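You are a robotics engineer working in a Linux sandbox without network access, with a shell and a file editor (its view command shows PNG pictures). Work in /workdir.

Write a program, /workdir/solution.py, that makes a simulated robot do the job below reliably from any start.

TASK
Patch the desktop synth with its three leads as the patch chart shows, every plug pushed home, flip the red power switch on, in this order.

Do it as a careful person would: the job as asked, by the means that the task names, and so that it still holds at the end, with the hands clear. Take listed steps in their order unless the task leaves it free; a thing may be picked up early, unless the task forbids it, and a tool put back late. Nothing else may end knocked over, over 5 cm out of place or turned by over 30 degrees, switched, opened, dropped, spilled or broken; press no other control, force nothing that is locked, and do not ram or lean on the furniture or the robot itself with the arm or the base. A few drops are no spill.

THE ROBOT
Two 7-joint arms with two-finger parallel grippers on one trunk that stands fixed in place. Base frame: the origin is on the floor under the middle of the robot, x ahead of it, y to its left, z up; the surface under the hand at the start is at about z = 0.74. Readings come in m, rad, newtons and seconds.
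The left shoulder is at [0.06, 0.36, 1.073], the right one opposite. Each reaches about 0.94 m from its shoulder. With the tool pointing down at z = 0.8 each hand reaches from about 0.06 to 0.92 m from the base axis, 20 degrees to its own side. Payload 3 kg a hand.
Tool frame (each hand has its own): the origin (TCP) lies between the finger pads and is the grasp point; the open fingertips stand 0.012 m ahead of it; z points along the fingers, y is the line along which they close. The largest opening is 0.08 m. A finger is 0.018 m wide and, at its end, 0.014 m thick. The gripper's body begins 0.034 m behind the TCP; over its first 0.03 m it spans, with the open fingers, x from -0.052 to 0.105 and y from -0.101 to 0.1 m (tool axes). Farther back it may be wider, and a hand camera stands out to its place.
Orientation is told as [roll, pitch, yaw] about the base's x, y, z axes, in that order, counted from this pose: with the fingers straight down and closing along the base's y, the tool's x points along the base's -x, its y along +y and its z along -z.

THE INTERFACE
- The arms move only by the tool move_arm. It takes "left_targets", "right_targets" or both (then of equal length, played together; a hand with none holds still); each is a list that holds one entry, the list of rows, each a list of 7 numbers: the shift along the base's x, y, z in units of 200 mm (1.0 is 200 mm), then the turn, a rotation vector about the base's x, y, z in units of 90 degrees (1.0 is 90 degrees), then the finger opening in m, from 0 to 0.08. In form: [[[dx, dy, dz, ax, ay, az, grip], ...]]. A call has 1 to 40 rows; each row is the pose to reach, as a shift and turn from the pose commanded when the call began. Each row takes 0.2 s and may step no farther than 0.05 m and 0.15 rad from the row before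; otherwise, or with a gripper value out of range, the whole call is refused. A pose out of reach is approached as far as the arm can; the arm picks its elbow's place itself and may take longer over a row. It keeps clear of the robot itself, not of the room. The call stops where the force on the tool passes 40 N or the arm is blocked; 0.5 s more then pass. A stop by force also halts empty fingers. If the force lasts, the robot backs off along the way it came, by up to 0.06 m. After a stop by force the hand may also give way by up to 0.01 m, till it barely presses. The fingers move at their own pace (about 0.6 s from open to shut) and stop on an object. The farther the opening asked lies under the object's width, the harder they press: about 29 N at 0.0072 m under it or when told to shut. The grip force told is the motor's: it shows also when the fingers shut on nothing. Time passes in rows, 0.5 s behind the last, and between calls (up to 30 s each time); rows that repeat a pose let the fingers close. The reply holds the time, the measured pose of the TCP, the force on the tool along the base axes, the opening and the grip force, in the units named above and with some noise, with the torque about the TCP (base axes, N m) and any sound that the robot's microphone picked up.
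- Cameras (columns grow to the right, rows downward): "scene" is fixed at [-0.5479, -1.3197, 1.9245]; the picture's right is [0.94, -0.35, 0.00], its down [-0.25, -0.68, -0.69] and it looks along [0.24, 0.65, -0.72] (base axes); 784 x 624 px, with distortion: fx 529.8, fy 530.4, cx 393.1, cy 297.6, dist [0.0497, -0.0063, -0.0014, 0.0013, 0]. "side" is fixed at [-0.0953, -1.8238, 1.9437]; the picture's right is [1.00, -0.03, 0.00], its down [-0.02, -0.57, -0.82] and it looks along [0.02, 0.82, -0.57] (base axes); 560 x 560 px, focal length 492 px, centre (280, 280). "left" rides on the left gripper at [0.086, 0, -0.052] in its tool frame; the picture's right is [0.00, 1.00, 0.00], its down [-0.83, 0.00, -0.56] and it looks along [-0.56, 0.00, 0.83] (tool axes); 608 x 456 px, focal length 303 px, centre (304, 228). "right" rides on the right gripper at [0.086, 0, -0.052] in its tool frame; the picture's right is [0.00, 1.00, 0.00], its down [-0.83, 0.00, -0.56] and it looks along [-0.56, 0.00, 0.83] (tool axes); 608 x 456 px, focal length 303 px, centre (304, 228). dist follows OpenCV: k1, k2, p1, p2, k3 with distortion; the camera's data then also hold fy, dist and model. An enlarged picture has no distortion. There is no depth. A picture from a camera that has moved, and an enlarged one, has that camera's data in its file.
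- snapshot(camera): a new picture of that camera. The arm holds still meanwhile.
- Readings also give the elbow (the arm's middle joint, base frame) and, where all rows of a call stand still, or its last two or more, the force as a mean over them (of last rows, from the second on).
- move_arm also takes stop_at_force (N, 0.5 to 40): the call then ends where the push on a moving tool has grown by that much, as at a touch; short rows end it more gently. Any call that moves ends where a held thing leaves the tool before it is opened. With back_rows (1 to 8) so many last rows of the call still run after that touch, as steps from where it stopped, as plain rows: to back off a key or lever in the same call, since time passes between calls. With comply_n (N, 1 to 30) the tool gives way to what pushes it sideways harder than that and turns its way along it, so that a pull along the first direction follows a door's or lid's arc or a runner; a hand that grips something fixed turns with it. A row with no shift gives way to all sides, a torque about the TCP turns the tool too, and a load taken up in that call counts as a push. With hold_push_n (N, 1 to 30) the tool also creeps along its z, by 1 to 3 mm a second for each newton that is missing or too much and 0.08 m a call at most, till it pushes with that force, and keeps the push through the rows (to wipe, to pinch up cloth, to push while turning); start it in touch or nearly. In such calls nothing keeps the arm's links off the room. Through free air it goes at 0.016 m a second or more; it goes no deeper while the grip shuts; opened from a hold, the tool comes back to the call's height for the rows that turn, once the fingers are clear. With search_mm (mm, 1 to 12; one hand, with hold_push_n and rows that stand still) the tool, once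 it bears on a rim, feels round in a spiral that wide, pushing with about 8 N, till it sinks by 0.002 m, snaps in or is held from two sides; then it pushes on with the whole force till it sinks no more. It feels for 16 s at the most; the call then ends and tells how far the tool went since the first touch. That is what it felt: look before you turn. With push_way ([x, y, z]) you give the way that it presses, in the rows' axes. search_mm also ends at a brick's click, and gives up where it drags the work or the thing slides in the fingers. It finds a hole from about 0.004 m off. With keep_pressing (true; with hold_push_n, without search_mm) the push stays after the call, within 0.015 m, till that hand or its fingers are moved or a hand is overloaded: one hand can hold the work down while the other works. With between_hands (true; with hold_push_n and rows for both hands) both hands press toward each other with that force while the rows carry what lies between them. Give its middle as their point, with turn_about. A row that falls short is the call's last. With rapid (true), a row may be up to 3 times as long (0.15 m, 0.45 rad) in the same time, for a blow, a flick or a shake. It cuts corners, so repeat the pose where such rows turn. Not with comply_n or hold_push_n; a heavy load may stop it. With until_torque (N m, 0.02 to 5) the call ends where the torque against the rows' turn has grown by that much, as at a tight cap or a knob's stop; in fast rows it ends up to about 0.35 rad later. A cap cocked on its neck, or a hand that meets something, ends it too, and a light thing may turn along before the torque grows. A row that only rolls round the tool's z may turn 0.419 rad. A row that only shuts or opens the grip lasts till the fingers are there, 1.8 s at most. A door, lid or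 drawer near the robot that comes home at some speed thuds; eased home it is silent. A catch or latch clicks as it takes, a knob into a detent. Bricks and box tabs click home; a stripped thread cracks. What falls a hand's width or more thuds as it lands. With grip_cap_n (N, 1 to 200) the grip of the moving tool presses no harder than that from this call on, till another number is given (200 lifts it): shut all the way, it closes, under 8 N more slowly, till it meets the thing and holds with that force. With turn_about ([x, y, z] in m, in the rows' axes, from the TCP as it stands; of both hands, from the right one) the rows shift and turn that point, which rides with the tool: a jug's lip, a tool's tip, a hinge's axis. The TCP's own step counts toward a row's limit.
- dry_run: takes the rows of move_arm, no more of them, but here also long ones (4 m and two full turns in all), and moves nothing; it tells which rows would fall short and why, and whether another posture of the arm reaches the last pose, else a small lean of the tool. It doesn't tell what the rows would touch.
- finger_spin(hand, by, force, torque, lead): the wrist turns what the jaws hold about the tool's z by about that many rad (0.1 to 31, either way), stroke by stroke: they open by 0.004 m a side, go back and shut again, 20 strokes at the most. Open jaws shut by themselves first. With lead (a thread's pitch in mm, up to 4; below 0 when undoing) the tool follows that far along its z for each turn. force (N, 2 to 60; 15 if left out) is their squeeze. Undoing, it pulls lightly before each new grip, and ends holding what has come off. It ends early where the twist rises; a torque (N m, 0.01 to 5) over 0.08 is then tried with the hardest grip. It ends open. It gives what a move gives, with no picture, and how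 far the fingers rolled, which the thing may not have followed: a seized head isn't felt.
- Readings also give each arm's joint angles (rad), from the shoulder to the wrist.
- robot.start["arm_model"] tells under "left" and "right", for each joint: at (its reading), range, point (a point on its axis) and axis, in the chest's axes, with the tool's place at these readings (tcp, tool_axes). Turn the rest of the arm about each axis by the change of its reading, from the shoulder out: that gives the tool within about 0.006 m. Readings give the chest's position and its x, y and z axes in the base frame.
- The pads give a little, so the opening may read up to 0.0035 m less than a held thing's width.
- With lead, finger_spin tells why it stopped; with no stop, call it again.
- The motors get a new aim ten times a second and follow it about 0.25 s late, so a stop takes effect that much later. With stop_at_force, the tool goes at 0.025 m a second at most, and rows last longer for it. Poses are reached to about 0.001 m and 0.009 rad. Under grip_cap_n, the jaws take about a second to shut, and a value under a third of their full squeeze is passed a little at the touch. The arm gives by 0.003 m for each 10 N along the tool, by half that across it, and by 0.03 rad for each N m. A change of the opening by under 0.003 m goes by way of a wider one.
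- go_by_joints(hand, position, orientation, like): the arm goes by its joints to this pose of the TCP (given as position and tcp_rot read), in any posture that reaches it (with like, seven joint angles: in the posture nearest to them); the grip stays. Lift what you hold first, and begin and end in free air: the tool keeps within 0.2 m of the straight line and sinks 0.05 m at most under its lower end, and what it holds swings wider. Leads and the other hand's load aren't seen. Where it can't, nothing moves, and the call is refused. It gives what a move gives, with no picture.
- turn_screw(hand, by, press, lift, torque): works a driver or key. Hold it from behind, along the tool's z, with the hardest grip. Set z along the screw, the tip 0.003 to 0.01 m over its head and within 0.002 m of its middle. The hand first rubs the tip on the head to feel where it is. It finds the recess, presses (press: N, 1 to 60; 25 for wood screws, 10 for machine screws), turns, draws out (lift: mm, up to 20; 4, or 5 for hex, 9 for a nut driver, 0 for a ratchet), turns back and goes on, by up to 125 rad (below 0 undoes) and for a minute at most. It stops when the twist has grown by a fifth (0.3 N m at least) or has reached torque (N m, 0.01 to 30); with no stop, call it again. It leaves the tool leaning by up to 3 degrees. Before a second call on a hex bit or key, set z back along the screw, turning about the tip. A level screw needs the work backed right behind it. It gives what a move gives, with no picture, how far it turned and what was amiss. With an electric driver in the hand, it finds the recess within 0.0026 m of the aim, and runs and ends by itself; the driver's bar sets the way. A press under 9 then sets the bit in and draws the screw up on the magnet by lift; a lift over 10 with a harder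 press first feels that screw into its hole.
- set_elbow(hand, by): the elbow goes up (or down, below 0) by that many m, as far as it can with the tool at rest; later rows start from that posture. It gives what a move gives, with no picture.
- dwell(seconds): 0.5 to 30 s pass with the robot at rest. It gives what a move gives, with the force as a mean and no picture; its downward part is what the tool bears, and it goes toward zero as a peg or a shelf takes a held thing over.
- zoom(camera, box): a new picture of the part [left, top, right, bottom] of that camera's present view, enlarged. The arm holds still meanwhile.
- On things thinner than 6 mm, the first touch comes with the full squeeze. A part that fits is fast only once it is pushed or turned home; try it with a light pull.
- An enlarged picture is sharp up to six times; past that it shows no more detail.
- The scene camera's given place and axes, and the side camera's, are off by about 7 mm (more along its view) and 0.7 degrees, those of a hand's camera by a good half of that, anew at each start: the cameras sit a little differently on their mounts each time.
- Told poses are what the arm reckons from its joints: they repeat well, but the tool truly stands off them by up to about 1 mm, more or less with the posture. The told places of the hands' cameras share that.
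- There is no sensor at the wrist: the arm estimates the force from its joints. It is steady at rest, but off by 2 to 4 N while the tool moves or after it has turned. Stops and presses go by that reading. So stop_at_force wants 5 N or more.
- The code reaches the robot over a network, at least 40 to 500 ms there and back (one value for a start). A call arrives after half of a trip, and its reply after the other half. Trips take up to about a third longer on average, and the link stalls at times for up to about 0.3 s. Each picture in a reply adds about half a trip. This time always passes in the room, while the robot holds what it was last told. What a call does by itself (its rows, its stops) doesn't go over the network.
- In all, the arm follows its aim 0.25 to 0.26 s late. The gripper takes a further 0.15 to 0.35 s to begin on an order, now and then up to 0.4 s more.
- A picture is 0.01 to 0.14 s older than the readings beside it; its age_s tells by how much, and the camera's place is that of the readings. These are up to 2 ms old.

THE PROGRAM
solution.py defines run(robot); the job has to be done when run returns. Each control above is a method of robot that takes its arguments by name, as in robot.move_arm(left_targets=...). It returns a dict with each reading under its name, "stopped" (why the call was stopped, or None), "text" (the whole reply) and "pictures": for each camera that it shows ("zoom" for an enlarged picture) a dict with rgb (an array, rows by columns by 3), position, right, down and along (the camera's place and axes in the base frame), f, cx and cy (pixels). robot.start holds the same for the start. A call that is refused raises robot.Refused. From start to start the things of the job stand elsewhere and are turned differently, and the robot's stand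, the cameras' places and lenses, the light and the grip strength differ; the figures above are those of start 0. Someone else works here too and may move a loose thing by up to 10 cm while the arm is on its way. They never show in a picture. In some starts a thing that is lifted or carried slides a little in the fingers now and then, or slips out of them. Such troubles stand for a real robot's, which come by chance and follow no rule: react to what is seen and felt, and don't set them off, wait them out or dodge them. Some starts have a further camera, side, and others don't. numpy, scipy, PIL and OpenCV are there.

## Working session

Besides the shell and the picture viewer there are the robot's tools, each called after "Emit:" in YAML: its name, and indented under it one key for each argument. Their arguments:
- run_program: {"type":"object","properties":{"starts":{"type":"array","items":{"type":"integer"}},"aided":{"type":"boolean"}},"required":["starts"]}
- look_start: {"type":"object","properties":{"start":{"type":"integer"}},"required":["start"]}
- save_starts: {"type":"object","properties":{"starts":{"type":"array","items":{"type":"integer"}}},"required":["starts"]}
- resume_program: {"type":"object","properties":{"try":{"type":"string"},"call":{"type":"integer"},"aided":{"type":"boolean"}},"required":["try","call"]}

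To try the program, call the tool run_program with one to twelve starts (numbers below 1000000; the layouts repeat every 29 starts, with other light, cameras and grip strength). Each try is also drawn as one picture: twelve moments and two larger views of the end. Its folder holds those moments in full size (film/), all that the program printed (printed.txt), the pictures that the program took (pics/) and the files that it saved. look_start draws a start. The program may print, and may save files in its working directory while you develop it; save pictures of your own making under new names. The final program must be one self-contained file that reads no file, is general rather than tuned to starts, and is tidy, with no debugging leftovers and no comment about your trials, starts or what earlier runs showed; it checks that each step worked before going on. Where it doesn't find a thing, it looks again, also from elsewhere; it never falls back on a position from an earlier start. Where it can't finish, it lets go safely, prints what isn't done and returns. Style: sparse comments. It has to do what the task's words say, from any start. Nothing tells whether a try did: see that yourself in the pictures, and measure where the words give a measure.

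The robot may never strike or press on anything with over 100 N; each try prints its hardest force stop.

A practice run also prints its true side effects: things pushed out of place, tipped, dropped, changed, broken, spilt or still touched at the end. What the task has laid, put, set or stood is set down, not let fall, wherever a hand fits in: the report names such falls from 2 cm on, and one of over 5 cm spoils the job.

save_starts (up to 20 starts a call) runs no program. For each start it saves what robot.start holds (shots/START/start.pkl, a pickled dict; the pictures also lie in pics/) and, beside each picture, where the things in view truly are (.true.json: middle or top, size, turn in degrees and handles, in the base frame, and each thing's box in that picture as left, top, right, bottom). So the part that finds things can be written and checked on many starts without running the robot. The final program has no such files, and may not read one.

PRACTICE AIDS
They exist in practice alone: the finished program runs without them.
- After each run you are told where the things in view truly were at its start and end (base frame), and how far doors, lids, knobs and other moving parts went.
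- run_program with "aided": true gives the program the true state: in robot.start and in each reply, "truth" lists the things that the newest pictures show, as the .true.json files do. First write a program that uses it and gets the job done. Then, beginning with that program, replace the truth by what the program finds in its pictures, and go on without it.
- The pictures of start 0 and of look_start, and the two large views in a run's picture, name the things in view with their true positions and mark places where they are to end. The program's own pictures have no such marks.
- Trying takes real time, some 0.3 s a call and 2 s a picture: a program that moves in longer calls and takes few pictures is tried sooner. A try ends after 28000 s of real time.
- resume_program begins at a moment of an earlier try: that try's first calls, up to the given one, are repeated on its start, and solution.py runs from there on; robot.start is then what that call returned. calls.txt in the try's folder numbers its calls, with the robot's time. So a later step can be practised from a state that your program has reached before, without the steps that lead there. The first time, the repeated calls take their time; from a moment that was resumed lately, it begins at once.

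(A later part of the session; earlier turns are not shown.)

```bash
cd /workdir && sed -n 1,520p dev/act.py
```

```text
GRIP_BACK = 0.011
TRAVEL_HEIGHT, HANG_HEIGHT = 0.22, 0.38
OVERVIEWS = ((0.56, 0.22), (0.47, 0.16), (0.62, 0.3))
GENTLY = {"step": 0.005, "angle": 0.06, "stop_at_force": 13}
CREEP = {"step": 0.0015, "stop_at_force": 8}


class Setback(Exception):
    """A step didn't work."""


class Tangle(Exception):
    """A hand can't leave without dragging a lead along."""


class Grasp:
    """A way to take a plug or a stretch of cable off the bench."""

    def __init__(self, hand, rod, skew, lean, slack, by_pin=False):
        self.hand, self.rod, self.skew, self.lean = hand, rod, skew, lean
        self.is_plug = isinstance(rod, Plug)
        self.along, self.thickness = 0.0, CABLE
        if self.is_plug:
            self.along, self.thickness = ((BARREL + PIN) / 2, 2 * PIN_RADIUS) if by_pin else (-GRIP_BACK, 2 * BARREL_RADIUS)
        self.opening = self.thickness / abs(np.cos(skew)) + 0.021 * abs(np.tan(skew)) + slack
        self.pose = self.pose_at(rod.at(self.along), heading(rod.axis) + skew, rod.rise)
        self.risk = 0.0
        self.cost = (abs(np.sin(skew)) * 3 + (0.015 - slack) * 40 + 0.1 * (hand == "left")
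                     + 2 * max(0, twist(hand, self.pose) - 0.7) + 10 * max(0, abs(stretch(hand, self.pose) - 0.74) - 0.21))

    def pose_at(self, spot, yaw, rise=0.0):
        fingertips = 0.012 * np.cos(self.lean) + 0.0095 * abs(np.sin(self.lean)) + (0.0007 if self.is_plug else 0.0002)
        return hand_pose([*spot[:2], BENCH + fingertips + max(0, rise - 0.005)], yaw, self.lean)


class Lead:
    """What a view shows of a lead: its loose plugs and its cable."""

    def __init__(self, view, colour, seated, relief):
        self.view, self.colour = view, colour
        self.plugs = [plug for plug in find_plugs(view, colour, seated) if relief.is_open(plug.centre)][:2 - len(seated)]
        self.cable = [rod for rod in find_cable(view, colour) if relief.is_open(rod.centre)
                      and all(np.linalg.norm(rod.centre - plug.centre) > 0.035 for plug in self.plugs)]

    def side_of(self, plug):
        """1 if the lead curls round to this plug's left, else -1."""
        rest = [other.at(-0.1) for other in self.plugs if other is not plug] or [rod.centre for rod in self.cable + [plug]]
        return 1 if (np.mean(rest, axis=0) - plug.centre) @ np.cross(UP, plug.axis) > 0 else -1

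    def plug_of(self, rod):
        """The plug that a part of the lead runs to."""
        return min(self.plugs, key=lambda plug: np.linalg.norm(plug.at(np.arange(0, -0.12, -0.004)) - rod.centre, axis=1).min())

    def parting(self, plug):
        """The way across this plug that leads off the other one, and whether the two lie too close for the fingers."""
        across = np.cross(plug.axis, UP)
        for other in self.plugs:
            if other is not plug:
                offset = plug.centre - other.centre
                return across * np.sign(offset @ across), np.linalg.norm(offset) < 0.036
        return across * self.side_of(plug), False

    def is_covered(self, plug):
        """Whether lifting this plug might scoop up a cable."""
        return any(is_crossed(self.view, self.colour, Plug(plug.at(ahead) + rise * UP, plug.axis))
                   for ahead, rise in ((0, 0), (0.008, 0), (0.008, 0.012)))

    def underfoot(self, grasp):
        """The share of the fingertips that would come down on some lead."""
        tips = grasp.pose.to_base([[x, way * (grasp.opening / 2 + y), 0.012] for x in np.linspace(-0.009, 0.009, 7)
                                   for y in np.linspace(0, 0.014, 6) for way in (1, -1)])
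        tips[:, 2] = BENCH + 0.003 + grasp.rod.rise
        return sum((self.view.sample(self.view.mask(colour), tips) > 0.5).mean() for colour in COLOURS)

    def is_shared(self, grasp):
        """Whether another lead would come between the jaws too."""
        mouth = grasp.pose.to_base([[0, y, 0.012] for y in np.arange(-grasp.opening / 2, grasp.opening / 2, 0.001)])
        mouth[:, 2] = BENCH + BARREL_RADIUS + grasp.rod.rise
        return any(self.view.sample(self.view.mask(colour), mouth).sum() > 2 for colour in set(COLOURS) - {self.colour})


class Job:
    def __init__(self, robot):
        self.arms = Arms(robot)
        self.synth = self.chart = self.relief = self.views = None
        self.plugged = {}
        self.gaps = {}
        self.snapped = set()
        self.pushes = dict.fromkeys(JACKS, 0)
        self.pinches = {}
        self.tilts = dict.fromkeys(COLOURS, 0)
        self.held = None
        self.misses = []
        self.viewpoint = 0
        self.powered = False

    def work(self):
        self.attempt(self.study_chart)
        for hand in SIDE:
            self.attempt(self.calibrate, hand)
        for _ in range(24):
            jack, colour = self.open_patches()[0]
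            if jack in self.plugged:
                self.attempt(self.press_home, jack, tries=5)
            else:
                self.attempt(self.patch, jack, colour, tries=8)
            if not self.open_patches():
                self.attempt(self.check_plugs)
            if not self.open_patches():
                self.attempt(self.switch_on)
                return

    def attempt(self, step, *arguments, tries=4):
        self.misses = []
        for self.viewpoint in range(tries):
            try:
                return step(*arguments)
            except Setback:
                self.put_down()
                if self.viewpoint == tries - 1:
                    raise

    def patches(self):
        """Jacks and their colours. The lower row goes first, as the gripper needs the room above it."""
        order = ["LFO OUT", "AMP OUT", "OSC OUT", "FILTER OUT", "FILTER CUTOFF", "AMP IN", "FILTER IN", "LFO RATE", "OSC PITCH"]
        return [(jack, colour) for jack in order for colour in COLOURS if jack in self.chart[colour]]

    def open_patches(self):
        return [(jack, colour) for jack, colour in self.patches() if not self.is_home(jack)]

    def undone(self):
        if self.chart is None:
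            return ["all three leads", "the power switch"]
        plugs = [f"the {colour} plug in {jack}" for jack, colour in self.open_patches()]
        return plugs + ["the power switch"] * (not self.powered)

    # Getting about

    def facing(self, place, yaw=0.0, lean=LEAN, roll=0.0):
        return hand_pose(self.synth.to_base(place), heading(self.synth.R[:, 0]) + yaw, lean, roll)

    def above(self, pose, height=TRAVEL_HEIGHT):
        return pose.shifted(UP * max(0, BENCH + height - pose.p[2]))

    def fly(self, hand, pose, grip, then=(), settle=0):
        """Take one hand to a pose in free air, ready for the waypoints to follow, and the other out of its way."""
        arms, idle = self.arms, OTHER[hand]
        path = [self.above(arms.aim[hand]), pose]
        aside = [self.above(arms.aim[idle]), hand_pose([0.42, 0.55 * SIDE[idle], BENCH + 0.36])]
        arms.prepare(hand, [*path, *then])
        arms.grip[hand] = grip
        if not arms.move_together({hand: path, idle: aside}, settle=settle):
            raise Setback("the way is blocked")

    def lower(self, hand, pose, settle=0):
        if not self.arms.move(hand, pose, settle=settle, **GENTLY):
            raise Setback("the hand met something")

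    def lookout(self, hand, viewpoint):
        x, y = OVERVIEWS[viewpoint % len(OVERVIEWS)]
        if len(self.plugged) >= len(COLOURS):
            x = np.clip(x + self.synth.p[0] - 0.77, 0.36, 0.62)
        return hand_pose([x, y * SIDE[hand], BENCH + 0.38], lean=-0.175)

    def clear_hands(self, viewpoint=0):
        arms = self.arms
        low = {hand: [self.above(pose)] for hand, pose in arms.aim.items() if pose.p[2] < BENCH + TRAVEL_HEIGHT - 0.01}
        if low:
            arms.move_together(low, step=0.025)
        arms.grip = dict.fromkeys(SIDE, 0.08)
        lookouts = {hand: self.lookout(hand, viewpoint) for hand in SIDE}
        for hand in SIDE:
            arms.prepare(hand, [lookouts[hand]], gain=1.5)
        arrived = arms.move_together({hand: [lookouts[hand]] for hand in SIDE}, settle=2)
        for hand in sorted(SIDE, key=lambda hand: arms.aim[hand].p[1] * SIDE[hand]):
            if not arrived or np.abs(arms.joints(hand)[[2, 4]]).max() > 1.0:
                arms.go_by_joints(hand, lookouts[hand], arms.chain[hand].rest)
                arms.move(hand, lookouts[hand], settle=2)

    # Looking

    def survey(self):
        for viewpoint in range(self.viewpoint, self.viewpoint + len(OVERVIEWS)):
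            self.clear_hands(viewpoint)
            self.views = [self.arms.look(hand) for hand in SIDE]
            if self.locate_synth(self.views):
                self.relief = Relief(self.views, self.synth, self.plugged)
                return
        raise Setback("the synth isn't in sight")

    def locate_synth(self, views):
        """Find the synth; tells whether its jacks confirm the place, in these views or in enlarged ones."""
        guesses = list(guess_synth(views))
        if sum(sees_plug(view, self.synth, *plug) for view in views for plug in self.plugged.items()) > 5:
            guesses.insert(0, self.synth)
        if not guesses:
            return False
        panel = guesses[0].to_base(list(JACKS.values()))
        synth = confirm_guess(views, guesses, self.plugged) or confirm_guess(
            [self.arms.look_closely(view.hand, panel, 0.18) for view in views], guesses, self.plugged)
        self.synth = synth or self.synth
        return synth is not None

    def follow_synth(self, view, reach):
        """Update the synth's pose if the view confirms it."""
        synth, count = track_synth(view, self.synth, reach, self.plugged)
        if count:
            self.synth = track_synth(view, synth, 0.003, self.plugged)[0]
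        return count > 0

    def study_chart(self):
        self.survey()
        hand = list(SIDE)[self.viewpoint % 2]
        place = [-0.05 - 0.03 * self.viewpoint, 0, 0.36]
        self.fly(hand, within_reach(hand, self.facing(place, lean=np.radians(25))), 0.08, settle=2)
        self.chart = read_chart(self.arms.look(hand), self.synth)
        if self.chart is None:
            raise Setback("the chart can't be read")

    def calibrate(self, hand):
        if self.viewpoint:
            self.survey()
        side, back = SIDE[hand], 0.01 * self.viewpoint
        views = []
        for place, yaw, lean in (([-0.05, 0, 0.17], 0, 0), ([-0.07, 0.09 * side, 0.17], -0.6 * side, 0.4)):
            self.fly(hand, within_reach(hand, self.facing(np.subtract(place, [back, 0, 0]), yaw, lean)), 0.08, settle=3)
            views.append(self.arms.look(hand))
        if not sees_switch(views[-1], self.synth, 0.02):
            raise Setback("the synth has moved")
        low = self.facing([-0.07 - back, 0, 0.09])
        self.arms.move(hand, self.above(low, 0.17))
        self.lower(hand, low, settle=3)
        views.append(self.arms.look(hand))
        fit = calibrate(views, self.synth)
        if fit is None:
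            raise Setback("the jacks don't show clearly")
        self.synth, self.arms.mount[hand] = fit

    def anchor(self, colour):
        return next((jack for jack, plug in self.plugged.items() if plug == colour), None)

    def spots_of(self, colour):
        grid = bench_grid(0.002, 0.004)
        spots = np.concatenate([grid[view.sample(view.mask(colour), grid) > 0.5] for view in self.views])
        return spots[self.relief.is_open(spots)]

    def inspect(self, colour):
        spots = self.spots_of(colour)[::3]
        if len(spots) < 10:
            raise Setback(f"the {colour} lead isn't in sight")
        near = np.linalg.norm(spots[:, None] - spots, axis=2) < 0.2
        middle = spots[near[near.sum(1).argmax()]].mean(0)
        spots = spots[np.linalg.norm(spots - middle, axis=1) < (0.42 if self.anchor(colour) else 0.3)]
        seated = [seated_plug(self.synth, jack) for jack, plug in self.plugged.items() if plug == colour]
        leads = []
        for hand in sorted(SIDE, key=lambda hand: -SIDE[hand] * middle[1]):
            leads.append(Lead(self.arms.look_closely(hand, spots, 0.2), colour, seated, self.relief))
            if len(leads[-1].plugs) + len(seated) == 2:
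                break
        lead = max(leads, key=lambda lead: len(lead.plugs))
        if seated and self.viewpoint:
            # An end that has slipped may hang on the other leads' loops.
            other = next(view for view in self.views if view.hand != lead.view.hand)
            for rod in lead.plugs + lead.cable:
                perch(lead.view, other, colour, rod)
        return lead

    def check_plugs(self):
        """Measure from above which plugs are home; a doubtful one is looked at by both hands."""
        gaps, present = dict.fromkeys(self.plugged, np.inf), set()
        for hand in sorted(SIDE, key=lambda hand: -SIDE[hand] * self.synth.to_base([0, -0.08, 0])[1]):
            self.survey()
            place = [-0.07, 0.03 if hand == "left" else -0.05, 0.2]
            self.fly(hand, within_reach(hand, self.facing(place, lean=-0.1)), 0.08, settle=3)
            view = self.arms.look_closely(hand, self.synth.to_base([-0.02, 0, 0.055]), 0.18)
            self.follow_synth(view, 0.006)
            for jack, colour in self.plugged.items():
                gaps[jack] = min(gaps[jack], standing_out(view, self.synth, jack, colour))
                if gaps[jack] < PIN:
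                    self.gaps[jack] = gaps[jack]
                if gaps[jack] < PIN or sees_plug(view, self.synth, jack, colour):
                    present.add(jack)
            if max(gaps.values(), default=0) < PIN and all(map(self.is_home, self.plugged)):
                break
        self.plugged = {jack: colour for jack, colour in self.plugged.items() if jack in present}

    def is_home(self, jack):
        """A plug counts as home once it has snapped in, or shows no gap after several firm pushes."""
        if jack not in self.plugged:
            return False
        return self.gaps[jack] < 0.0025 if jack in self.snapped else self.gaps[jack] < 0.001 and self.pushes[jack] > 2

    # Picking up

    def patch(self, jack, colour):
        for moves in range(6):
            self.survey()
            stray = self.stray_lead(colour) if moves + self.viewpoint < 2 else None
            if stray:
                self.fetch(stray, stray.plugs, jack)
                continue
            lead = self.inspect(colour)
            if not lead.plugs and self.viewpoint == 0:
                raise Setback(f"no {colour} plug is in sight")
            self.pinches[colour] = self.pinch(lead) or self.pinches.get(colour)
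            if self.pinches[colour]:
                self.free(lead, self.pinches[colour])
                del self.pinches[colour]
                continue
            plugs = self.wanted_plugs(lead, jack) if max(moves - 1, self.viewpoint) < 2 else lead.plugs
            grasp = self.best_grasp(self.plug_grasps(plugs, jack), lead)
            if grasp is None or (grasp.risk > 0.9 and moves == 0 and self.viewpoint % 3 < 2):
                self.fetch(lead, plugs, jack)
                continue
            self.bring(grasp, jack, lead)
            self.insert(grasp, jack, colour)
            return
        raise Setback(f"the {colour} plug can't be got at")

    def stray_lead(self, colour):
        """Another lead whose free end would be trapped once this one's loop is closed."""
        for jack, other in reversed(self.plugged.items()):
            if self.anchor(colour) and other != colour and list(self.plugged.values()).count(other) == 1:
                lead = self.inspect(other)
                ends = [end for plug in lead.plugs for end in (plug.centre, plug.tip)]
                if any((self.synth.to_local(end) - JACKS[jack])[1] * self.roomy_side(jack) < 0 for end in ends):
                    return lead
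        return None

    def pinch(self, lead):
        """The side on which the synth stands on a loose lead, which then shows in two pieces or lacks a plug; else None."""
        grid = bench_grid(0.002, 0.002)
        away = off_synth(self.synth, grid)
        cable = (lead.view.sample(lead.view.mask(lead.colour), grid) > 0.3) & (away > -0.004)
        for plug in lead.plugs:
            cable[self.relief.cells(plug.at(np.arange(0, -0.034, -0.001)))] = True
        _, labels, stats, _ = cv2.connectedComponentsWithStats(cv2.dilate(cable.astype(np.uint8), disc(1)))
        touching = cable & (away < 0.005) & (stats[labels, cv2.CC_STAT_AREA] > 60)
        swallowed = self.tilts[lead.colour] > 0 and len(lead.plugs) < 2
        if self.anchor(lead.colour) or len(np.unique(labels[touching])) + swallowed < 2:
            return None
        return "left" if self.synth.to_local(grid[touching].mean(0))[1] > 0 else "right"

    def free(self, lead, hand):
        """Draw a lead out from under the synth while the other hand tilts the synth onto its rear feet."""
        arms, helper, side = self.arms, OTHER[hand], SIDE[hand]
        inward, outward = self.synth.R[:, 0], side * self.synth.R[:, 1]
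        outermost = sorted(lead.plugs, key=lambda plug: plug.centre @ outward)[-1:]
        grasp = self.best_grasp([g for g in self.any_grasps(self.handles(lead), outermost) if g.hand == hand], lead)
        if grasp is None or self.tilts[lead.colour] > 3:
            raise Setback(f"the {lead.colour} lead is stuck under the synth")
        ready, goal = self.pull_out(grasp, inward, outward)
        self.pick(grasp, lead, [ready, goal])
        self.check_haul(arms.ease(hand, *self.way_to(ready, grasp.pose)))
        touch = self.facing([-0.015, -0.02 * side, SYNTH_HEIGHT - 0.006], lean=0.6, roll=0.45 * side)
        before = touch.shifted(-0.015 * inward)
        aloft = within_reach(helper, self.above(before.shifted(-0.05 * outward)))
        arms.prepare(helper, [aloft, before, touch])
        arms.move(helper, aloft, grip=0.0)
        self.lower(helper, before, settle=2)
        self.tilts[lead.colour] += 1
        if arms.move(helper, touch, touch.shifted(0.017 * inward + 0.015 * UP), step=0.002, stop_at_force=22):
            arms.ease(hand, goal)
        arms.move(helper, touch, before, step=0.002)
        arms.move(helper, aloft, step=0.02)
        self.put_down(arms.aim[hand].shifted(UP * (grasp.pose.p[2] - arms.aim[hand].p[2])))

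    def pull_out(self, grasp, inward, outward):
        """Where to hold a trapped lead out of the other hand's way, and where to pull it to."""
        corner = self.synth.p + SYNTH_HALF_WIDTH * outward
        length = np.linalg.norm(grasp.pose.p - corner)
        places = [Pose(corner + share * length * (np.sin(angle) * outward - np.cos(angle) * inward) + 0.045 * UP, grasp.pose.R)
                  for share in (0.8, 0.95) for angle in (0.55, 0.8, 0.3, 1.1, 0)]
        ready = next((place for place in places if self.is_free(self.relief, grasp.hand, place)), self.above(grasp.pose, 0.045))
        goals = [ready.shifted(aside * outward - min(back, ready.p[0] - 0.4) * inward)
                 for back, aside in ((0.17, 0.1), (0.2, 0.05), (0.2, 0), (0.13, 0))]
        return ready, next((goal for goal in goals if self.is_free(self.relief, grasp.hand, goal)), goals[-1])

    def roomy_side(self, jack):
        """The side of a jack where a lead's free end is least in the way."""
        offsets = [JACKS[other][1] - JACKS[jack][1] for other, _ in self.patches() if other in OUTPUTS and other != jack]
        return -np.sign(min(offsets, key=abs))

    def wanted_plugs(self, lead, jack):
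        return [plug for plug in lead.plugs if lead.side_of(plug) == self.roomy_side(jack)] or lead.plugs

    def holders(self, jack):
        return [hand for hand in SIDE if reaches(hand, self.facing(JACKS[jack] + [-0.015, 0, 0], lean=0.45))]

    def plug_grasps(self, plugs, jack, skews=(0, 10, -10, 20, -20, 30, -30), slacks=(0.015, 0.007)):
        leans = [LEAN] if jack in OUTPUTS else [LEAN, np.radians(18)]
        for hand, plug, skew, lean, slack in itertools.product(self.holders(jack), plugs, skews, leans, slacks):
            grasp = Grasp(hand, plug, np.radians(skew), lean, slack)
            grasp.cost += LEAN - lean
            yield grasp

    def handles(self, lead):
        """The parts that a lead can be dragged by; of a seated lead, only its free end."""
        if not self.anchor(lead.colour):
            return lead.plugs + lead.cable
        if not lead.plugs:
            root = self.synth.to_base(JACKS[self.anchor(lead.colour)])
            return [rod for rod in lead.cable if rod.rise > 0.025 and abs((rod.centre - root) @ self.synth.R[:, 1]) > 0.07]
        return lead.plugs + [rod for rod in lead.cable for plug in lead.plugs
                             if np.linalg.norm(rod.centre - plug.at(-0.055)) < 0.02]

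    @staticmethod
    def any_grasps(rods, plugs):
        for rod in rods:
            remoteness = min((np.linalg.norm(rod.centre - plug.centre) for plug in plugs), default=0)
            holds = [(skew, False) for skew in (0, 25, -25, 50, -50)]
            if isinstance(rod, Plug):
                holds = [(skew, False) for skew in (0, 15, -15, 30, -30)] + [(0, True)]
            for hand, (skew, by_pin), flip, lean in itertools.product(SIDE, holds, (0, 180), (0.1, LEAN)):
                grasp = Grasp(hand, rod, np.radians(skew + flip), lean, 0.011 if by_pin else 0.015, by_pin)
                grasp.cost += 5 * remoteness + 0.5 * lean + 0.3 * (not grasp.is_plug)
                yield grasp

    def best_grasp(self, grasps, lead):
        best, best_cost, reliefs = None, np.inf, {}
        for grasp in sorted(grasps, key=lambda grasp: grasp.cost):
            if grasp.cost > best_cost:
                break
            if not reaches(grasp.hand, grasp.pose):
                continue
            others = tuple(plug for plug in lead.plugs if plug is not grasp.rod)
            if others not in reliefs:
                reliefs[others] = self.relief.with_plugs(others)
            solid, cables = reliefs[others].clearance(grasp.pose, grasp.opening)
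            repeats = sum(hand == grasp.hand and np.dot(gap(pose, grasp.pose), [1, 0.1]) < 0.015 for hand, pose in self.misses)
            hemmed_in = grasp.along < 0 and lead.parting(grasp.rod)[1]
            grasp.risk = 50 * max(0, -cables) + 4 * lead.underfoot(grasp) + lead.is_shared(grasp) + repeats + hemmed_in
            grasp.cost += grasp.risk
            if solid > -0.001 and grasp.cost < best_cost and self.has_room(grasp):
                best, best_cost = grasp, grasp.cost
        return best

    def has_room(self, grasp):
        """Whether the wrist stays clear of things, and a plug too as the jaws turn it square."""
        reach = BARREL + PIN - grasp.along
        squared = grasp.pose.p + reach * np.sign(np.cos(grasp.skew)) * direction(yaw_of(grasp.pose))
        if grasp.is_plug and abs(np.sin(grasp.skew)) > 0.1 and self.relief.height(squared) > 0:
            return False
        return self.relief.headroom(self.arms.housing(grasp.hand, grasp.pose)) > 0

    def straddle(self, grasp, lead, then):
        """Set the open fingers down on either side of a plug or cable."""
        arms, hand = self.arms, grasp.hand
        self.misses.append((hand, grasp.pose))
        hover, near = eased(hand, self.above(grasp.pose, 0.19)), grasp.pose.shifted(UP * 0.075)
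        self.fly(hand, hover, grasp.opening, [near, grasp.pose, *then])
        self.lower(hand, near, settle=2)
        pose = self.aim_again(grasp, lead, arms.look_closely(hand, grasp.rod.centre, 0.09))
        if arms.move(hand, pose.shifted(UP * 0.04), pose.shifted(UP * 0.016), **GENTLY):
            arms.move(hand, pose, **CREEP)
        if arms.pose(hand).p[2] > pose.p[2] + 0.005:
            self.let_go(hand)
            raise Setback("the hand met something")

    def pick(self, grasp, lead, then):
        arms, hand = self.arms, grasp.hand
        self.straddle(grasp, lead, then)
        for force in (5, 200):
            arms.set_grip(hand, 0.0, grip_cap_n=force)
        if grasp.is_plug and arms.width(hand) > grasp.thickness + 0.0005:
            arms.set_grip(hand, arms.width(hand) + 0.006)
            arms.set_grip(hand, 0.0)
        self.held = grasp, lead.colour
        self.check_hold()

    def aim_again(self, grasp, lead, view):
        """The grasp's pose corrected by a last look from close by."""
        rod = grasp.rod
        found = (find_plugs if grasp.is_plug else find_cable)(view, lead.colour)
        found = [new for new in found if np.linalg.norm(new.centre - rod.centre) < 0.018 and abs(new.axis @ rod.axis) > 0.8]
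        if rod.rise or not found:
            if not rod.rise and view.sample(view.mask(lead.colour), rod.at(np.linspace(-0.012, 0.012, 9))).mean() > 0.4:
                return grasp.pose
            shift = shift_into_sight(lead.view, view, lead.colour, rod, grasp.thickness)
            if shift is None or not self.anchor(lead.colour):
                raise Setback(f"the {lead.colour} lead has moved")
            return grasp.pose_at(grasp.pose.p + shift, yaw_of(grasp.pose), rod.rise + shift[2])
        new = min(found, key=lambda new: np.linalg.norm(new.centre - rod.centre))
        if not grasp.is_plug:
            across = np.cross(UP, new.axis)
            return grasp.pose.shifted(across * ((new.centre - rod.centre) @ across))
        # The two lines of sight meet above the bench if the plug lies on a cable.
        far, near = lead.view.sight(rod.centre), view.sight(new.centre)
        rise = np.clip((new.centre - rod.centre) @ (far - near) / ((far - near) @ (far - near) + 0.05), 0, 0.02)
        spot = new.centre + near * rise + grasp.along * rod.axis
        return grasp.pose_at(spot, yaw_of(grasp.pose), rise)

    def check_hold(self):
        grasp, colour = self.held
        if self.arms.width(grasp.hand) < grasp.thickness - 0.004:
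            self.let_go(grasp.hand)
            raise Setback(f"the {colour} lead isn't in the fingers")

    def check_haul(self, arrived):
        self.check_hold()
        if not arrived:
            raise Setback("the lead is caught")

    def let_go(self, hand):
        """Open and rise a little; the fingers then part wide, as a springy cable can wedge between them."""
        self.held = None
        self.arms.set_grip(hand, max(0.028, self.arms.grip[hand]))
        self.arms.move(hand, self.arms.aim[hand].shifted(UP * 0.014), step=0.005)
        self.arms.set_grip(hand, max(0.04, self.arms.grip[hand]))
        self.withdraw(hand)

    def withdraw(self, hand):
        """Lift the empty hand; a cable that is hooked over a finger is slackened and shaken off."""
        arms, low = self.arms, self.arms.aim[hand]
        slack = self.synth.R[:, 0] * np.clip(-0.1 - self.synth.to_local(low.p)[0], 0, 0.06)
        for aside in (0.025, -0.025, 0.05, -0.05):
            if arms.ease(hand, eased(hand, self.above(arms.aim[hand]))) or not arms.snagged:
                return
```

```bash
cd /workdir && sed -n 520,870p dev/act.py
```

```text
                return
            loose = self.above(low, 0.05).shifted(slack)
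            arms.ease(hand, loose, loose.shifted(aside * low.R[:, 1]))
        raise Tangle(f"a cable is hooked on the {hand} hand")

    def fetch(self, lead, plugs, jack):
        """Drag a lead to where one of these plugs can be taken properly."""
        options = []
        for focus in [[plug] for plug in lead.plugs] or [[]]:
            grasp = self.best_grasp(self.any_grasps(self.handles(lead), focus), lead)
            if grasp:
                found = plugs and not self.anchor(lead.colour) and self.open_place(grasp, lead, plugs, jack)
                cost, goal = found or (1, self.resting_place(grasp, lead.colour, grasp.pose))
                options.append((cost + 0.1 * grasp.cost, grasp, goal))
        if not options:
            self.comb(lead)
            return
        _, grasp, goal = min(options, key=lambda option: option[0])
        self.pick(grasp, lead, self.way_to(goal, grasp.pose) + [goal])
        self.put_down(goal)

    def comb(self, lead):
        """Draw a seated lead out from the panel, letting its cable slide between the fingers."""
        rods = [rod for rod in lead.cable if self.synth.to_local(rod.centre)[0] < -0.06]
        grasp = self.best_grasp(self.any_grasps(rods, []), lead)
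        if grasp is None:
            raise Setback(f"the {lead.colour} lead can't be got at")
        root = self.synth.to_base(JACKS.get(self.anchor(lead.colour), UP) * [0, 1, 0])
        outward = unit(np.mean([rod.centre for rod in lead.plugs or rods], axis=0) - 0.25 * self.synth.R[:, 0] - root)
        goal = grasp.pose_at(root + 0.27 * outward, yaw_of(grasp.pose)).shifted(0.0015 * UP)
        self.straddle(grasp, lead, [goal])
        self.arms.set_grip(grasp.hand, CABLE + 0.003)
        self.arms.move(grasp.hand, self.arms.aim[grasp.hand].shifted(0.0015 * UP), goal, step=0.004, stop_at_force=8)
        self.let_go(grasp.hand)

    def open_place(self, grasp, lead, plugs, jack):
        """The nearest pose of this grasp that leaves the lead with room around it, after its cost; or None."""
        relief, crowd = self.relief.widened(0.025), self.crowd(lead.colour)
        nearest, pivot = lead.plug_of(grasp.rod), grasp.pose.p
        plug = nearest if nearest in plugs else plugs[0]
        points = np.array([rod.centre for rod in lead.plugs + lead.cable] + [plug.tip]) - pivot
        lag = 0.4 * np.linalg.norm(plug.centre - grasp.rod.centre)
        shifts = np.array([[x, y, 0] for x in np.arange(-0.4, 0.2, 0.02) for y in np.arange(-0.5, 0.5, 0.02)])
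        apart, close = lead.parting(nearest)
        if close:
            shifts = shifts[shifts @ apart > 0.035 + 0.7 * np.linalg.norm(nearest.centre - grasp.rod.centre)]
        options = []
        for angle in np.radians([0, 20, -20, 40, -40] if grasp.is_plug else [0]):
            moved = pivot + shifts[:, None] + points @ turn(UP * angle).T
            free = ((relief.height(moved) == 0).all(1) & (moved[..., 0].min(1) > 0.33) & (pivot[0] + shifts[:, 0] > 0.4 + lag)
                    & (self.synth.to_local(moved)[..., 0].max(1) < -0.02) & (np.linalg.norm(shifts, axis=1) > 0.03))
            crossing = np.clip((0.05 * turn(UP * angle) @ nearest.axis - shifts) @ apart + 0.02, 0, 0.06)
            crowding = sum(share * crowd[relief.cells(moved - (1 - share) * shifts[:, None])].mean(1) for share in (1, 0.7, 0.4))
            costs = np.linalg.norm(shifts, axis=1) + 0.06 * abs(angle) + 2 * crossing + 0.6 * crowding
            options += [(cost, angle, shift) for cost, shift in zip(costs[free], shifts[free])]
        for cost, angle, shift in sorted(options, key=lambda option: option[0]):
            goal = grasp.pose_at(pivot + shift + lag * unit(shift), yaw_of(grasp.pose) + angle)
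            moved = Plug(pivot + shift + turn(UP * angle) @ (plug.centre - pivot), turn(UP * angle) @ plug.axis)
            if plug is not nearest:
                # The far plug follows a sideways pull only by half.
                moved = Plug(plug.centre + shift - apart * np.clip(shift @ apart / 2, 0, 0.08), plug.axis)
            if self.is_free(self.relief, grasp.hand, goal) and any(
                    self.is_free(relief, later.hand, later.pose) and 0.53 < stretch(later.hand, later.pose) < 0.96
                    and twist(later.hand, later.pose) < 0.85 for later in self.plug_grasps([moved], jack, [0], [0.015])):
                return cost, goal
        return None

    @staticmethod
    def is_free(relief, hand, pose):
        return reaches(hand, pose) and min(relief.clearance(pose, 0.025)) > -0.001

    def crowd(self, colour):
        """A map of where the other leads lie."""
        marks = np.zeros(self.relief.heights.shape, np.uint8)
        for other in set(COLOURS) - {colour}:
            marks[self.relief.cells(self.spots_of(other))] = 1
        return cv2.dilate(marks, disc(8))

    def resting_place(self, grasp, colour, start):
        """A pose of this grasp on a clear part of the bench, with the plug turned toward the panel if possible."""
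        anchor, crowd = self.anchor(colour), self.crowd(colour)
        here = self.synth.to_local(start.p)[1]
        middle, side = (JACKS[anchor][1], self.roomy_side(anchor)) if anchor else (np.clip(here, -0.15, 0.15), 0)
        options = []
        for back, aside, share in itertools.product((0.12, 0.15, 0.18), (-0.12, -0.09, -0.06, 0.06, 0.09, 0.12),
                                                    (1, 0.5, 0) if grasp.is_plug else (0,)):
            wanted = heading(self.synth.R[:, 0]) + 4 * aside * abs(side)
            yaw = yaw_of(start) + share * (wanted - heading(direction(yaw_of(start) - grasp.skew)))
            pose = grasp.pose_at(self.synth.to_base([-back - 0.04 * (1 - share), middle + aside, 0]), yaw)
            crowding = crowd[self.relief.cells(Rod(pose.p, direction(yaw - grasp.skew)).at(np.linspace(-0.03, 0.06, 10)))].mean()
            cost = abs(middle + aside - here) + back + 0.3 * crowding - 1.2 * aside * side + (aside * side < 0) - 0.2 * share
            options.append((cost + 2 * (not self.is_free(self.relief, grasp.hand, pose)) + 9 * (abs(yaw) > 2.8), pose))
        return min(options, key=lambda option: option[0])[1]

    def way_to(self, goal, start):
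        """Just above the leads: first back from the synth, then across."""
        start, inward = self.above(start, 0.11 if set(self.plugged) & set(INPUTS) else 0.055), self.synth.R[:, 0]
        return [start, start.shifted(inward * min(0, (goal.p - start.p) @ inward)), self.above(goal, start.p[2] - BENCH)]

    def put_down(self, goal=None):
        if self.held is None:
            return
        arms, hand = self.arms, self.held[0].hand
        if goal is None:
            goal = self.resting_place(*self.held, arms.aim[hand])
            self.misses.append((hand, goal))
        arms.ease(hand, *self.way_to(goal, arms.aim[hand]))
        goal = arms.aim[hand].shifted(UP * (goal.p[2] + 0.002 - arms.aim[hand].p[2]))
        if arms.move(hand, goal.shifted(0.016 * UP), **GENTLY):
            arms.move(hand, goal, **CREEP)
        self.let_go(hand)

    # Plugging in

    def bring(self, grasp, jack, lead):
        arms, hand = self.arms, grasp.hand
        way_out = self.way_out(grasp, lead)
        outward, approach = self.route(grasp, grasp.pose.shifted(sum(way_out)), jack, lead)
        self.pick(grasp, lead, outward + approach + [self.facing(JACKS[jack] + [-0.025, 0, 0.008], lean=grasp.lean)])
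        for shift in way_out:
            arms.ease(hand, arms.aim[hand].shifted(shift))
            self.check_hold()
        for waypoint in outward:
            self.check_haul(arms.ease(hand, waypoint))
        self.check_haul(arms.move(hand, *approach, step=0.01, angle=0.1, settle=2))

    def way_out(self, grasp, lead):
        """A plug that lies under a cable is first drawn back along the bench."""
        for distance in (0.05, 0.035, 0.02) if lead.is_covered(grasp.rod) else ():
            shifts = [0.004 * UP, -distance * direction(yaw_of(grasp.pose))]
            if self.is_free(self.relief, grasp.hand, grasp.pose.shifted(sum(shifts))):
                return shifts
        return []

    def route(self, grasp, start, jack, lead):
        """The way from the bench to the air before a jack: the part on which the lead may catch, and the rest."""
        hand, goal = grasp.hand, JACKS[jack][1]
        x, y, _ = self.synth.to_local(start.p)
        inward = self.synth.R[:, 0]
        arrival = self.facing([-0.1, goal, 0.15])
        if self.anchor(lead.colour):
            back = start.shifted(inward * np.clip(-0.09 - x, -0.04, 0))
            return [back.shifted(UP * 0.02), eased(hand, self.above(back, 0.14)), arrival], [arrival]
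        lifted = self.above(start, 0.055)
        back = eased(hand, lifted.shifted(inward * min(-0.01, -0.13 - x) + 0.018 * UP))
        landing = self.landing(jack, lead.side_of(grasp.rod))
        crossing = any(min(y, landing) < JACKS[other][1] < max(y, landing) for other in self.plugged)
        # Over other leads the free end has to hang clear.
        height = HANG_HEIGHT if crossing else 0.16
        over = [within_reach(hand, self.facing([-0.14, across, height], lean=CARRY_LEAN)) for across in (y, landing)]
        return [lifted, back, *over], [within_reach(hand, self.facing([-0.11, landing, min(height, 0.25)])), arrival]

    def landing(self, jack, side):
        """From where along the panel to come to a jack, so that the free end stays behind to its side."""
        for offset in (0.06, 0.04, 0.02) if self.plugged else (0.09,):
            place = JACKS[jack][1] + side * offset
            free_end = self.synth.to_base([[x, place + side * 0.09, 0] for x in np.arange(-0.18, -0.03, 0.02)])
            if side == self.roomy_side(jack) and not self.relief.height(free_end).any():
                return place
        return JACKS[jack][1]

    def measure(self, jack, watch, lift):
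        """The held plug as the other hand sees it from the side, or None."""
        arms, (grasp, colour) = self.arms, self.held
        hand, watcher = grasp.hand, OTHER[grasp.hand]
        hold = self.facing(JACKS[jack] + [-0.08, 0, 0.009 + lift], lean=grasp.lean)
        self.check_haul(arms.move_together({hand: [hold], watcher: [watch]}, settle=3, **GENTLY))
        self.follow_synth(arms.look(hand), 0.006)
        pose = arms.pose(hand)
        axis = pose.R @ [-np.cos(grasp.lean), 0, np.sin(grasp.lean)]
        guess = Plug(pose.p + GRIP_BACK * axis - 0.007 * UP, axis)
        theirs = track_synth(arms.look(watcher), self.synth, 0.006, self.plugged)[0]
        view = arms.look_closely(watcher, guess.at(0.01), 0.06)
        plug, score = fit_held_plug(view, colour, guess)
        if self.viewpoint < 4 and is_crossed(view, colour, plug):
            raise Setback(f"a cable hangs on the {colour} plug")
        disagreement = self.synth.to_base(JACKS[jack]) - theirs.to_base(JACKS[jack])
        trusted = score > 0.9 and np.linalg.norm(disagreement) < 0.004
        return Plug(plug.centre + UP * disagreement[2], plug.axis) if trusted else None

    def watch_pose(self, hand, jack):
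        """Where the other hand watches a jack from, and how far above the jack it then looks."""
        side = -SIDE[hand]
        for lift in np.arange(0.02, 0.16, 0.01):
            pose = self.facing(JACKS[jack] + [-0.09, 0.19 * side, 0.075 + lift], -side * np.pi / 2)
            if min(self.relief.clearance(pose, 0.08)) > 0.012:
                break
        return within_reach(OTHER[hand], pose), lift

    def confirm_synth(self, hand):
        """Make sure, with a plug in hand, that the synth still stands where it did."""
        arms, watcher, before = self.arms, OTHER[hand], self.synth
        view = arms.look(hand)
        landmarks = [sees_plug(view, self.synth, *plug) for plug in self.plugged.items()]
        if (any(landmarks) or sees_switch(view, self.synth, 0.012)) and self.follow_synth(view, 0.012):
            return
        side = SIDE[watcher]
        arms.move(watcher, within_reach(watcher, self.facing([-0.1, 0.34 * side, 0.36], -side, 0.4)), grip=0.08, settle=2)
        view = arms.look(watcher)
        if sees_switch(view, self.synth, 0.006):
            return
        if not self.locate_synth([view]):
            raise Setback("the synth isn't in sight")
        self.relief = Relief(self.views, self.synth, self.plugged)
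        if np.dot(gap(before, self.synth), [1, 0.15]) > 0.012:
            raise Setback("the synth has moved")

    def insert(self, grasp, jack, colour):
        arms, hand, watcher = self.arms, grasp.hand, OTHER[grasp.hand]
        self.confirm_synth(hand)
        watch, lift = self.watch_pose(hand, jack)
        arms.prepare(watcher, [self.above(watch), watch], gain=0.3)
        arms.move(watcher, self.above(watch), grip=0.08)
        for aside in (0, 0.002, -0.002):
            plug = self.measure(jack, watch, lift)
            if plug is None:
                continue
            mouth = self.mouth_pose(arms.pose(hand), plug, jack).shifted(aside * self.synth.R[:, 1])
            if self.enter(hand, jack, mouth):
                self.plugged[jack] = colour
                self.push(hand, jack, mouth.shifted(PIN * self.synth.R[:, 0]))
                return
        raise Setback(f"the {colour} plug doesn't go into {jack}")

    def mouth_pose(self, pose, plug, jack):
        """The hand's pose that sets the pin's tip squarely at the jack's mouth."""
        inward = self.synth.R[:, 0]
        relief = Relief(self.views, self.synth, set(self.plugged) - {jack})
        for depth, roll in itertools.product((PIN - 0.008, PIN / 2), np.radians([0, 12, -12, 22, -22])):
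            axes = turn(inward * roll) @ turn(np.cross(plug.axis, inward)) @ pose.R
            mouth = Pose(self.synth.to_base(JACKS[jack]) - axes @ pose.to_local(plug.tip), axes)
            if relief.clearance(mouth.shifted(depth * inward), 2 * BARREL_RADIUS)[0] > 0:
                return mouth
        raise Setback(f"no room for the hand at {jack}")

    def enter(self, hand, jack, mouth):
        arms, inward = self.arms, self.synth.R[:, 0]
        before = self.synth.to_base(JACKS[jack])
        self.check_haul(arms.move(hand, mouth.shifted(-0.008 * inward), settle=3, **GENTLY))
        arms.move(hand, mouth.shifted(-0.006 * inward), mouth.shifted(0.013 * inward), **CREEP)
        self.check_hold()
        self.follow_synth(arms.look(OTHER[hand]), 0.015)
        if (arms.pose(hand).p - mouth.p + before - self.synth.to_base(JACKS[jack])) @ inward > 0.007:
            return True
        self.check_haul(arms.move(hand, mouth.shifted(-0.012 * inward), step=0.005))
        return False

    def push(self, hand, jack, home):
        """Push a little farther each time, as the arm gives, till the plug snaps in; then leave it."""
        arms, inward = self.arms, self.synth.R[:, 0]
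        arms.heard, self.gaps[jack] = "", PIN / 4
        self.pushes[jack] += 1
        self.snapped.discard(jack)
        for _ in range(2):
            if arms.move(hand, home.shifted(-0.004 * inward), step=0.002, stop_at_force=10):
                break
            # A fresh grip lets a binding plug line itself up.
            arms.set_grip(hand, 0.018)
            arms.set_grip(hand, 0.0)
        for beyond in (0.0045, 0.007, 0.0095):
            arms.move(hand, home.shifted(beyond * inward), step=0.002, stop_at_force=16, settle=1)
            if "snap" in arms.heard:
                self.snapped.add(jack)
                self.gaps[jack] = 0
                break
        self.leave(hand)

    def leave(self, hand):
        arms = self.arms
        arms.move(hand, arms.pose(hand))
        self.held = None
        arms.set_grip(hand, 0.021)
        arms.ease(hand, arms.aim[hand].shifted(0.04 * UP - 0.014 * self.synth.R[:, 0]))
        self.withdraw(hand)

    def press_home(self, jack):
        """Take hold of a plug that stands out of its jack and push it in; if that keeps failing, pull it out."""
        self.check_plugs()
        if jack not in self.plugged or self.is_home(jack):
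            return
        plug, inward = seated_plug(self.synth, jack, self.gaps[jack]), self.synth.R[:, 0]
        mouth = self.mouth_pose(hand_pose(plug.at(-GRIP_BACK) + 0.007 * UP, heading(inward), LEAN), plug, jack)
        hold = mouth.shifted((PIN - self.gaps[jack]) * inward)
        hand = min(SIDE, key=lambda hand: stretch(hand, hold))
        self.clear_hands()
        self.fly(hand, self.above(hold.shifted(-0.02 * inward), 0.17), 0.021, [hold])
        self.lower(hand, hold.shifted(0.025 * UP), settle=2)
        self.lower(hand, hold)
        self.arms.set_grip(hand, 0.0)
        if self.pushes[jack] < 3:
            self.push(hand, jack, mouth.shifted(PIN * inward))
            return
        self.held = Grasp(hand, plug, 0, LEAN, 0.007), self.plugged[jack]
        self.arms.move(hand, mouth.shifted(-0.03 * inward), step=0.002, stop_at_force=20)
        self.pushes[jack] = 0
        if self.arms.reply["stopped"]:
            self.leave(hand)
        else:
            self.arms.ease(hand, mouth.shifted(-0.09 * inward))
            self.put_down()
        self.check_plugs()

    # Switching on

    def switch_on(self):
        """Press the far end of the rocker with shut fingers; the lamp behind it shows whether that worked."""
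        arms = self.arms
        self.survey()
        hand = min(SIDE, key=lambda hand: stretch(hand, self.over_switch(0)))
        self.fly(hand, self.over_switch(0.1), 0.08, [self.over_switch(0)], settle=3)
        if self.check_lamp(hand):
            return
        arms.set_grip(hand, 0.0)
        self.lower(hand, self.over_switch(0.04), settle=3)
        arms.heard = ""
        for height in np.arange(0.019, 0.008, -0.0015):
            if not arms.move(hand, self.over_switch(height), **CREEP) or "click" in arms.heard:
                break
        arms.move(hand, self.over_switch(0.05), step=0.01)
        arms.move(hand, self.over_switch(0.1), grip=0.08, settle=3)
        if not self.check_lamp(hand):
            raise Setback("the lamp stays dark")

    def over_switch(self, height):
        return self.facing(SWITCH + [0.012, 0, height], lean=0.4)

    def check_lamp(self, hand):
        view = self.arms.look_closely(hand, self.synth.to_base((SWITCH + LAMP) / 2), 0.06)
        if not sees_switch(view, self.synth, 0.006):
            raise Setback("the synth has moved")
        self.powered = lamp_is_lit(view, self.synth)
        return self.powered


def run(robot):
    job = Job(robot)
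    try:
        try:
            job.work()
        except (Setback, robot.Refused) as problem:
            print("Stopped:", problem)
            job.put_down()
        job.clear_hands()
    except Tangle as problem:
        print("Stopped:", problem)
    if job.undone():
        print("Not done:", ", ".join(job.undone()))
```

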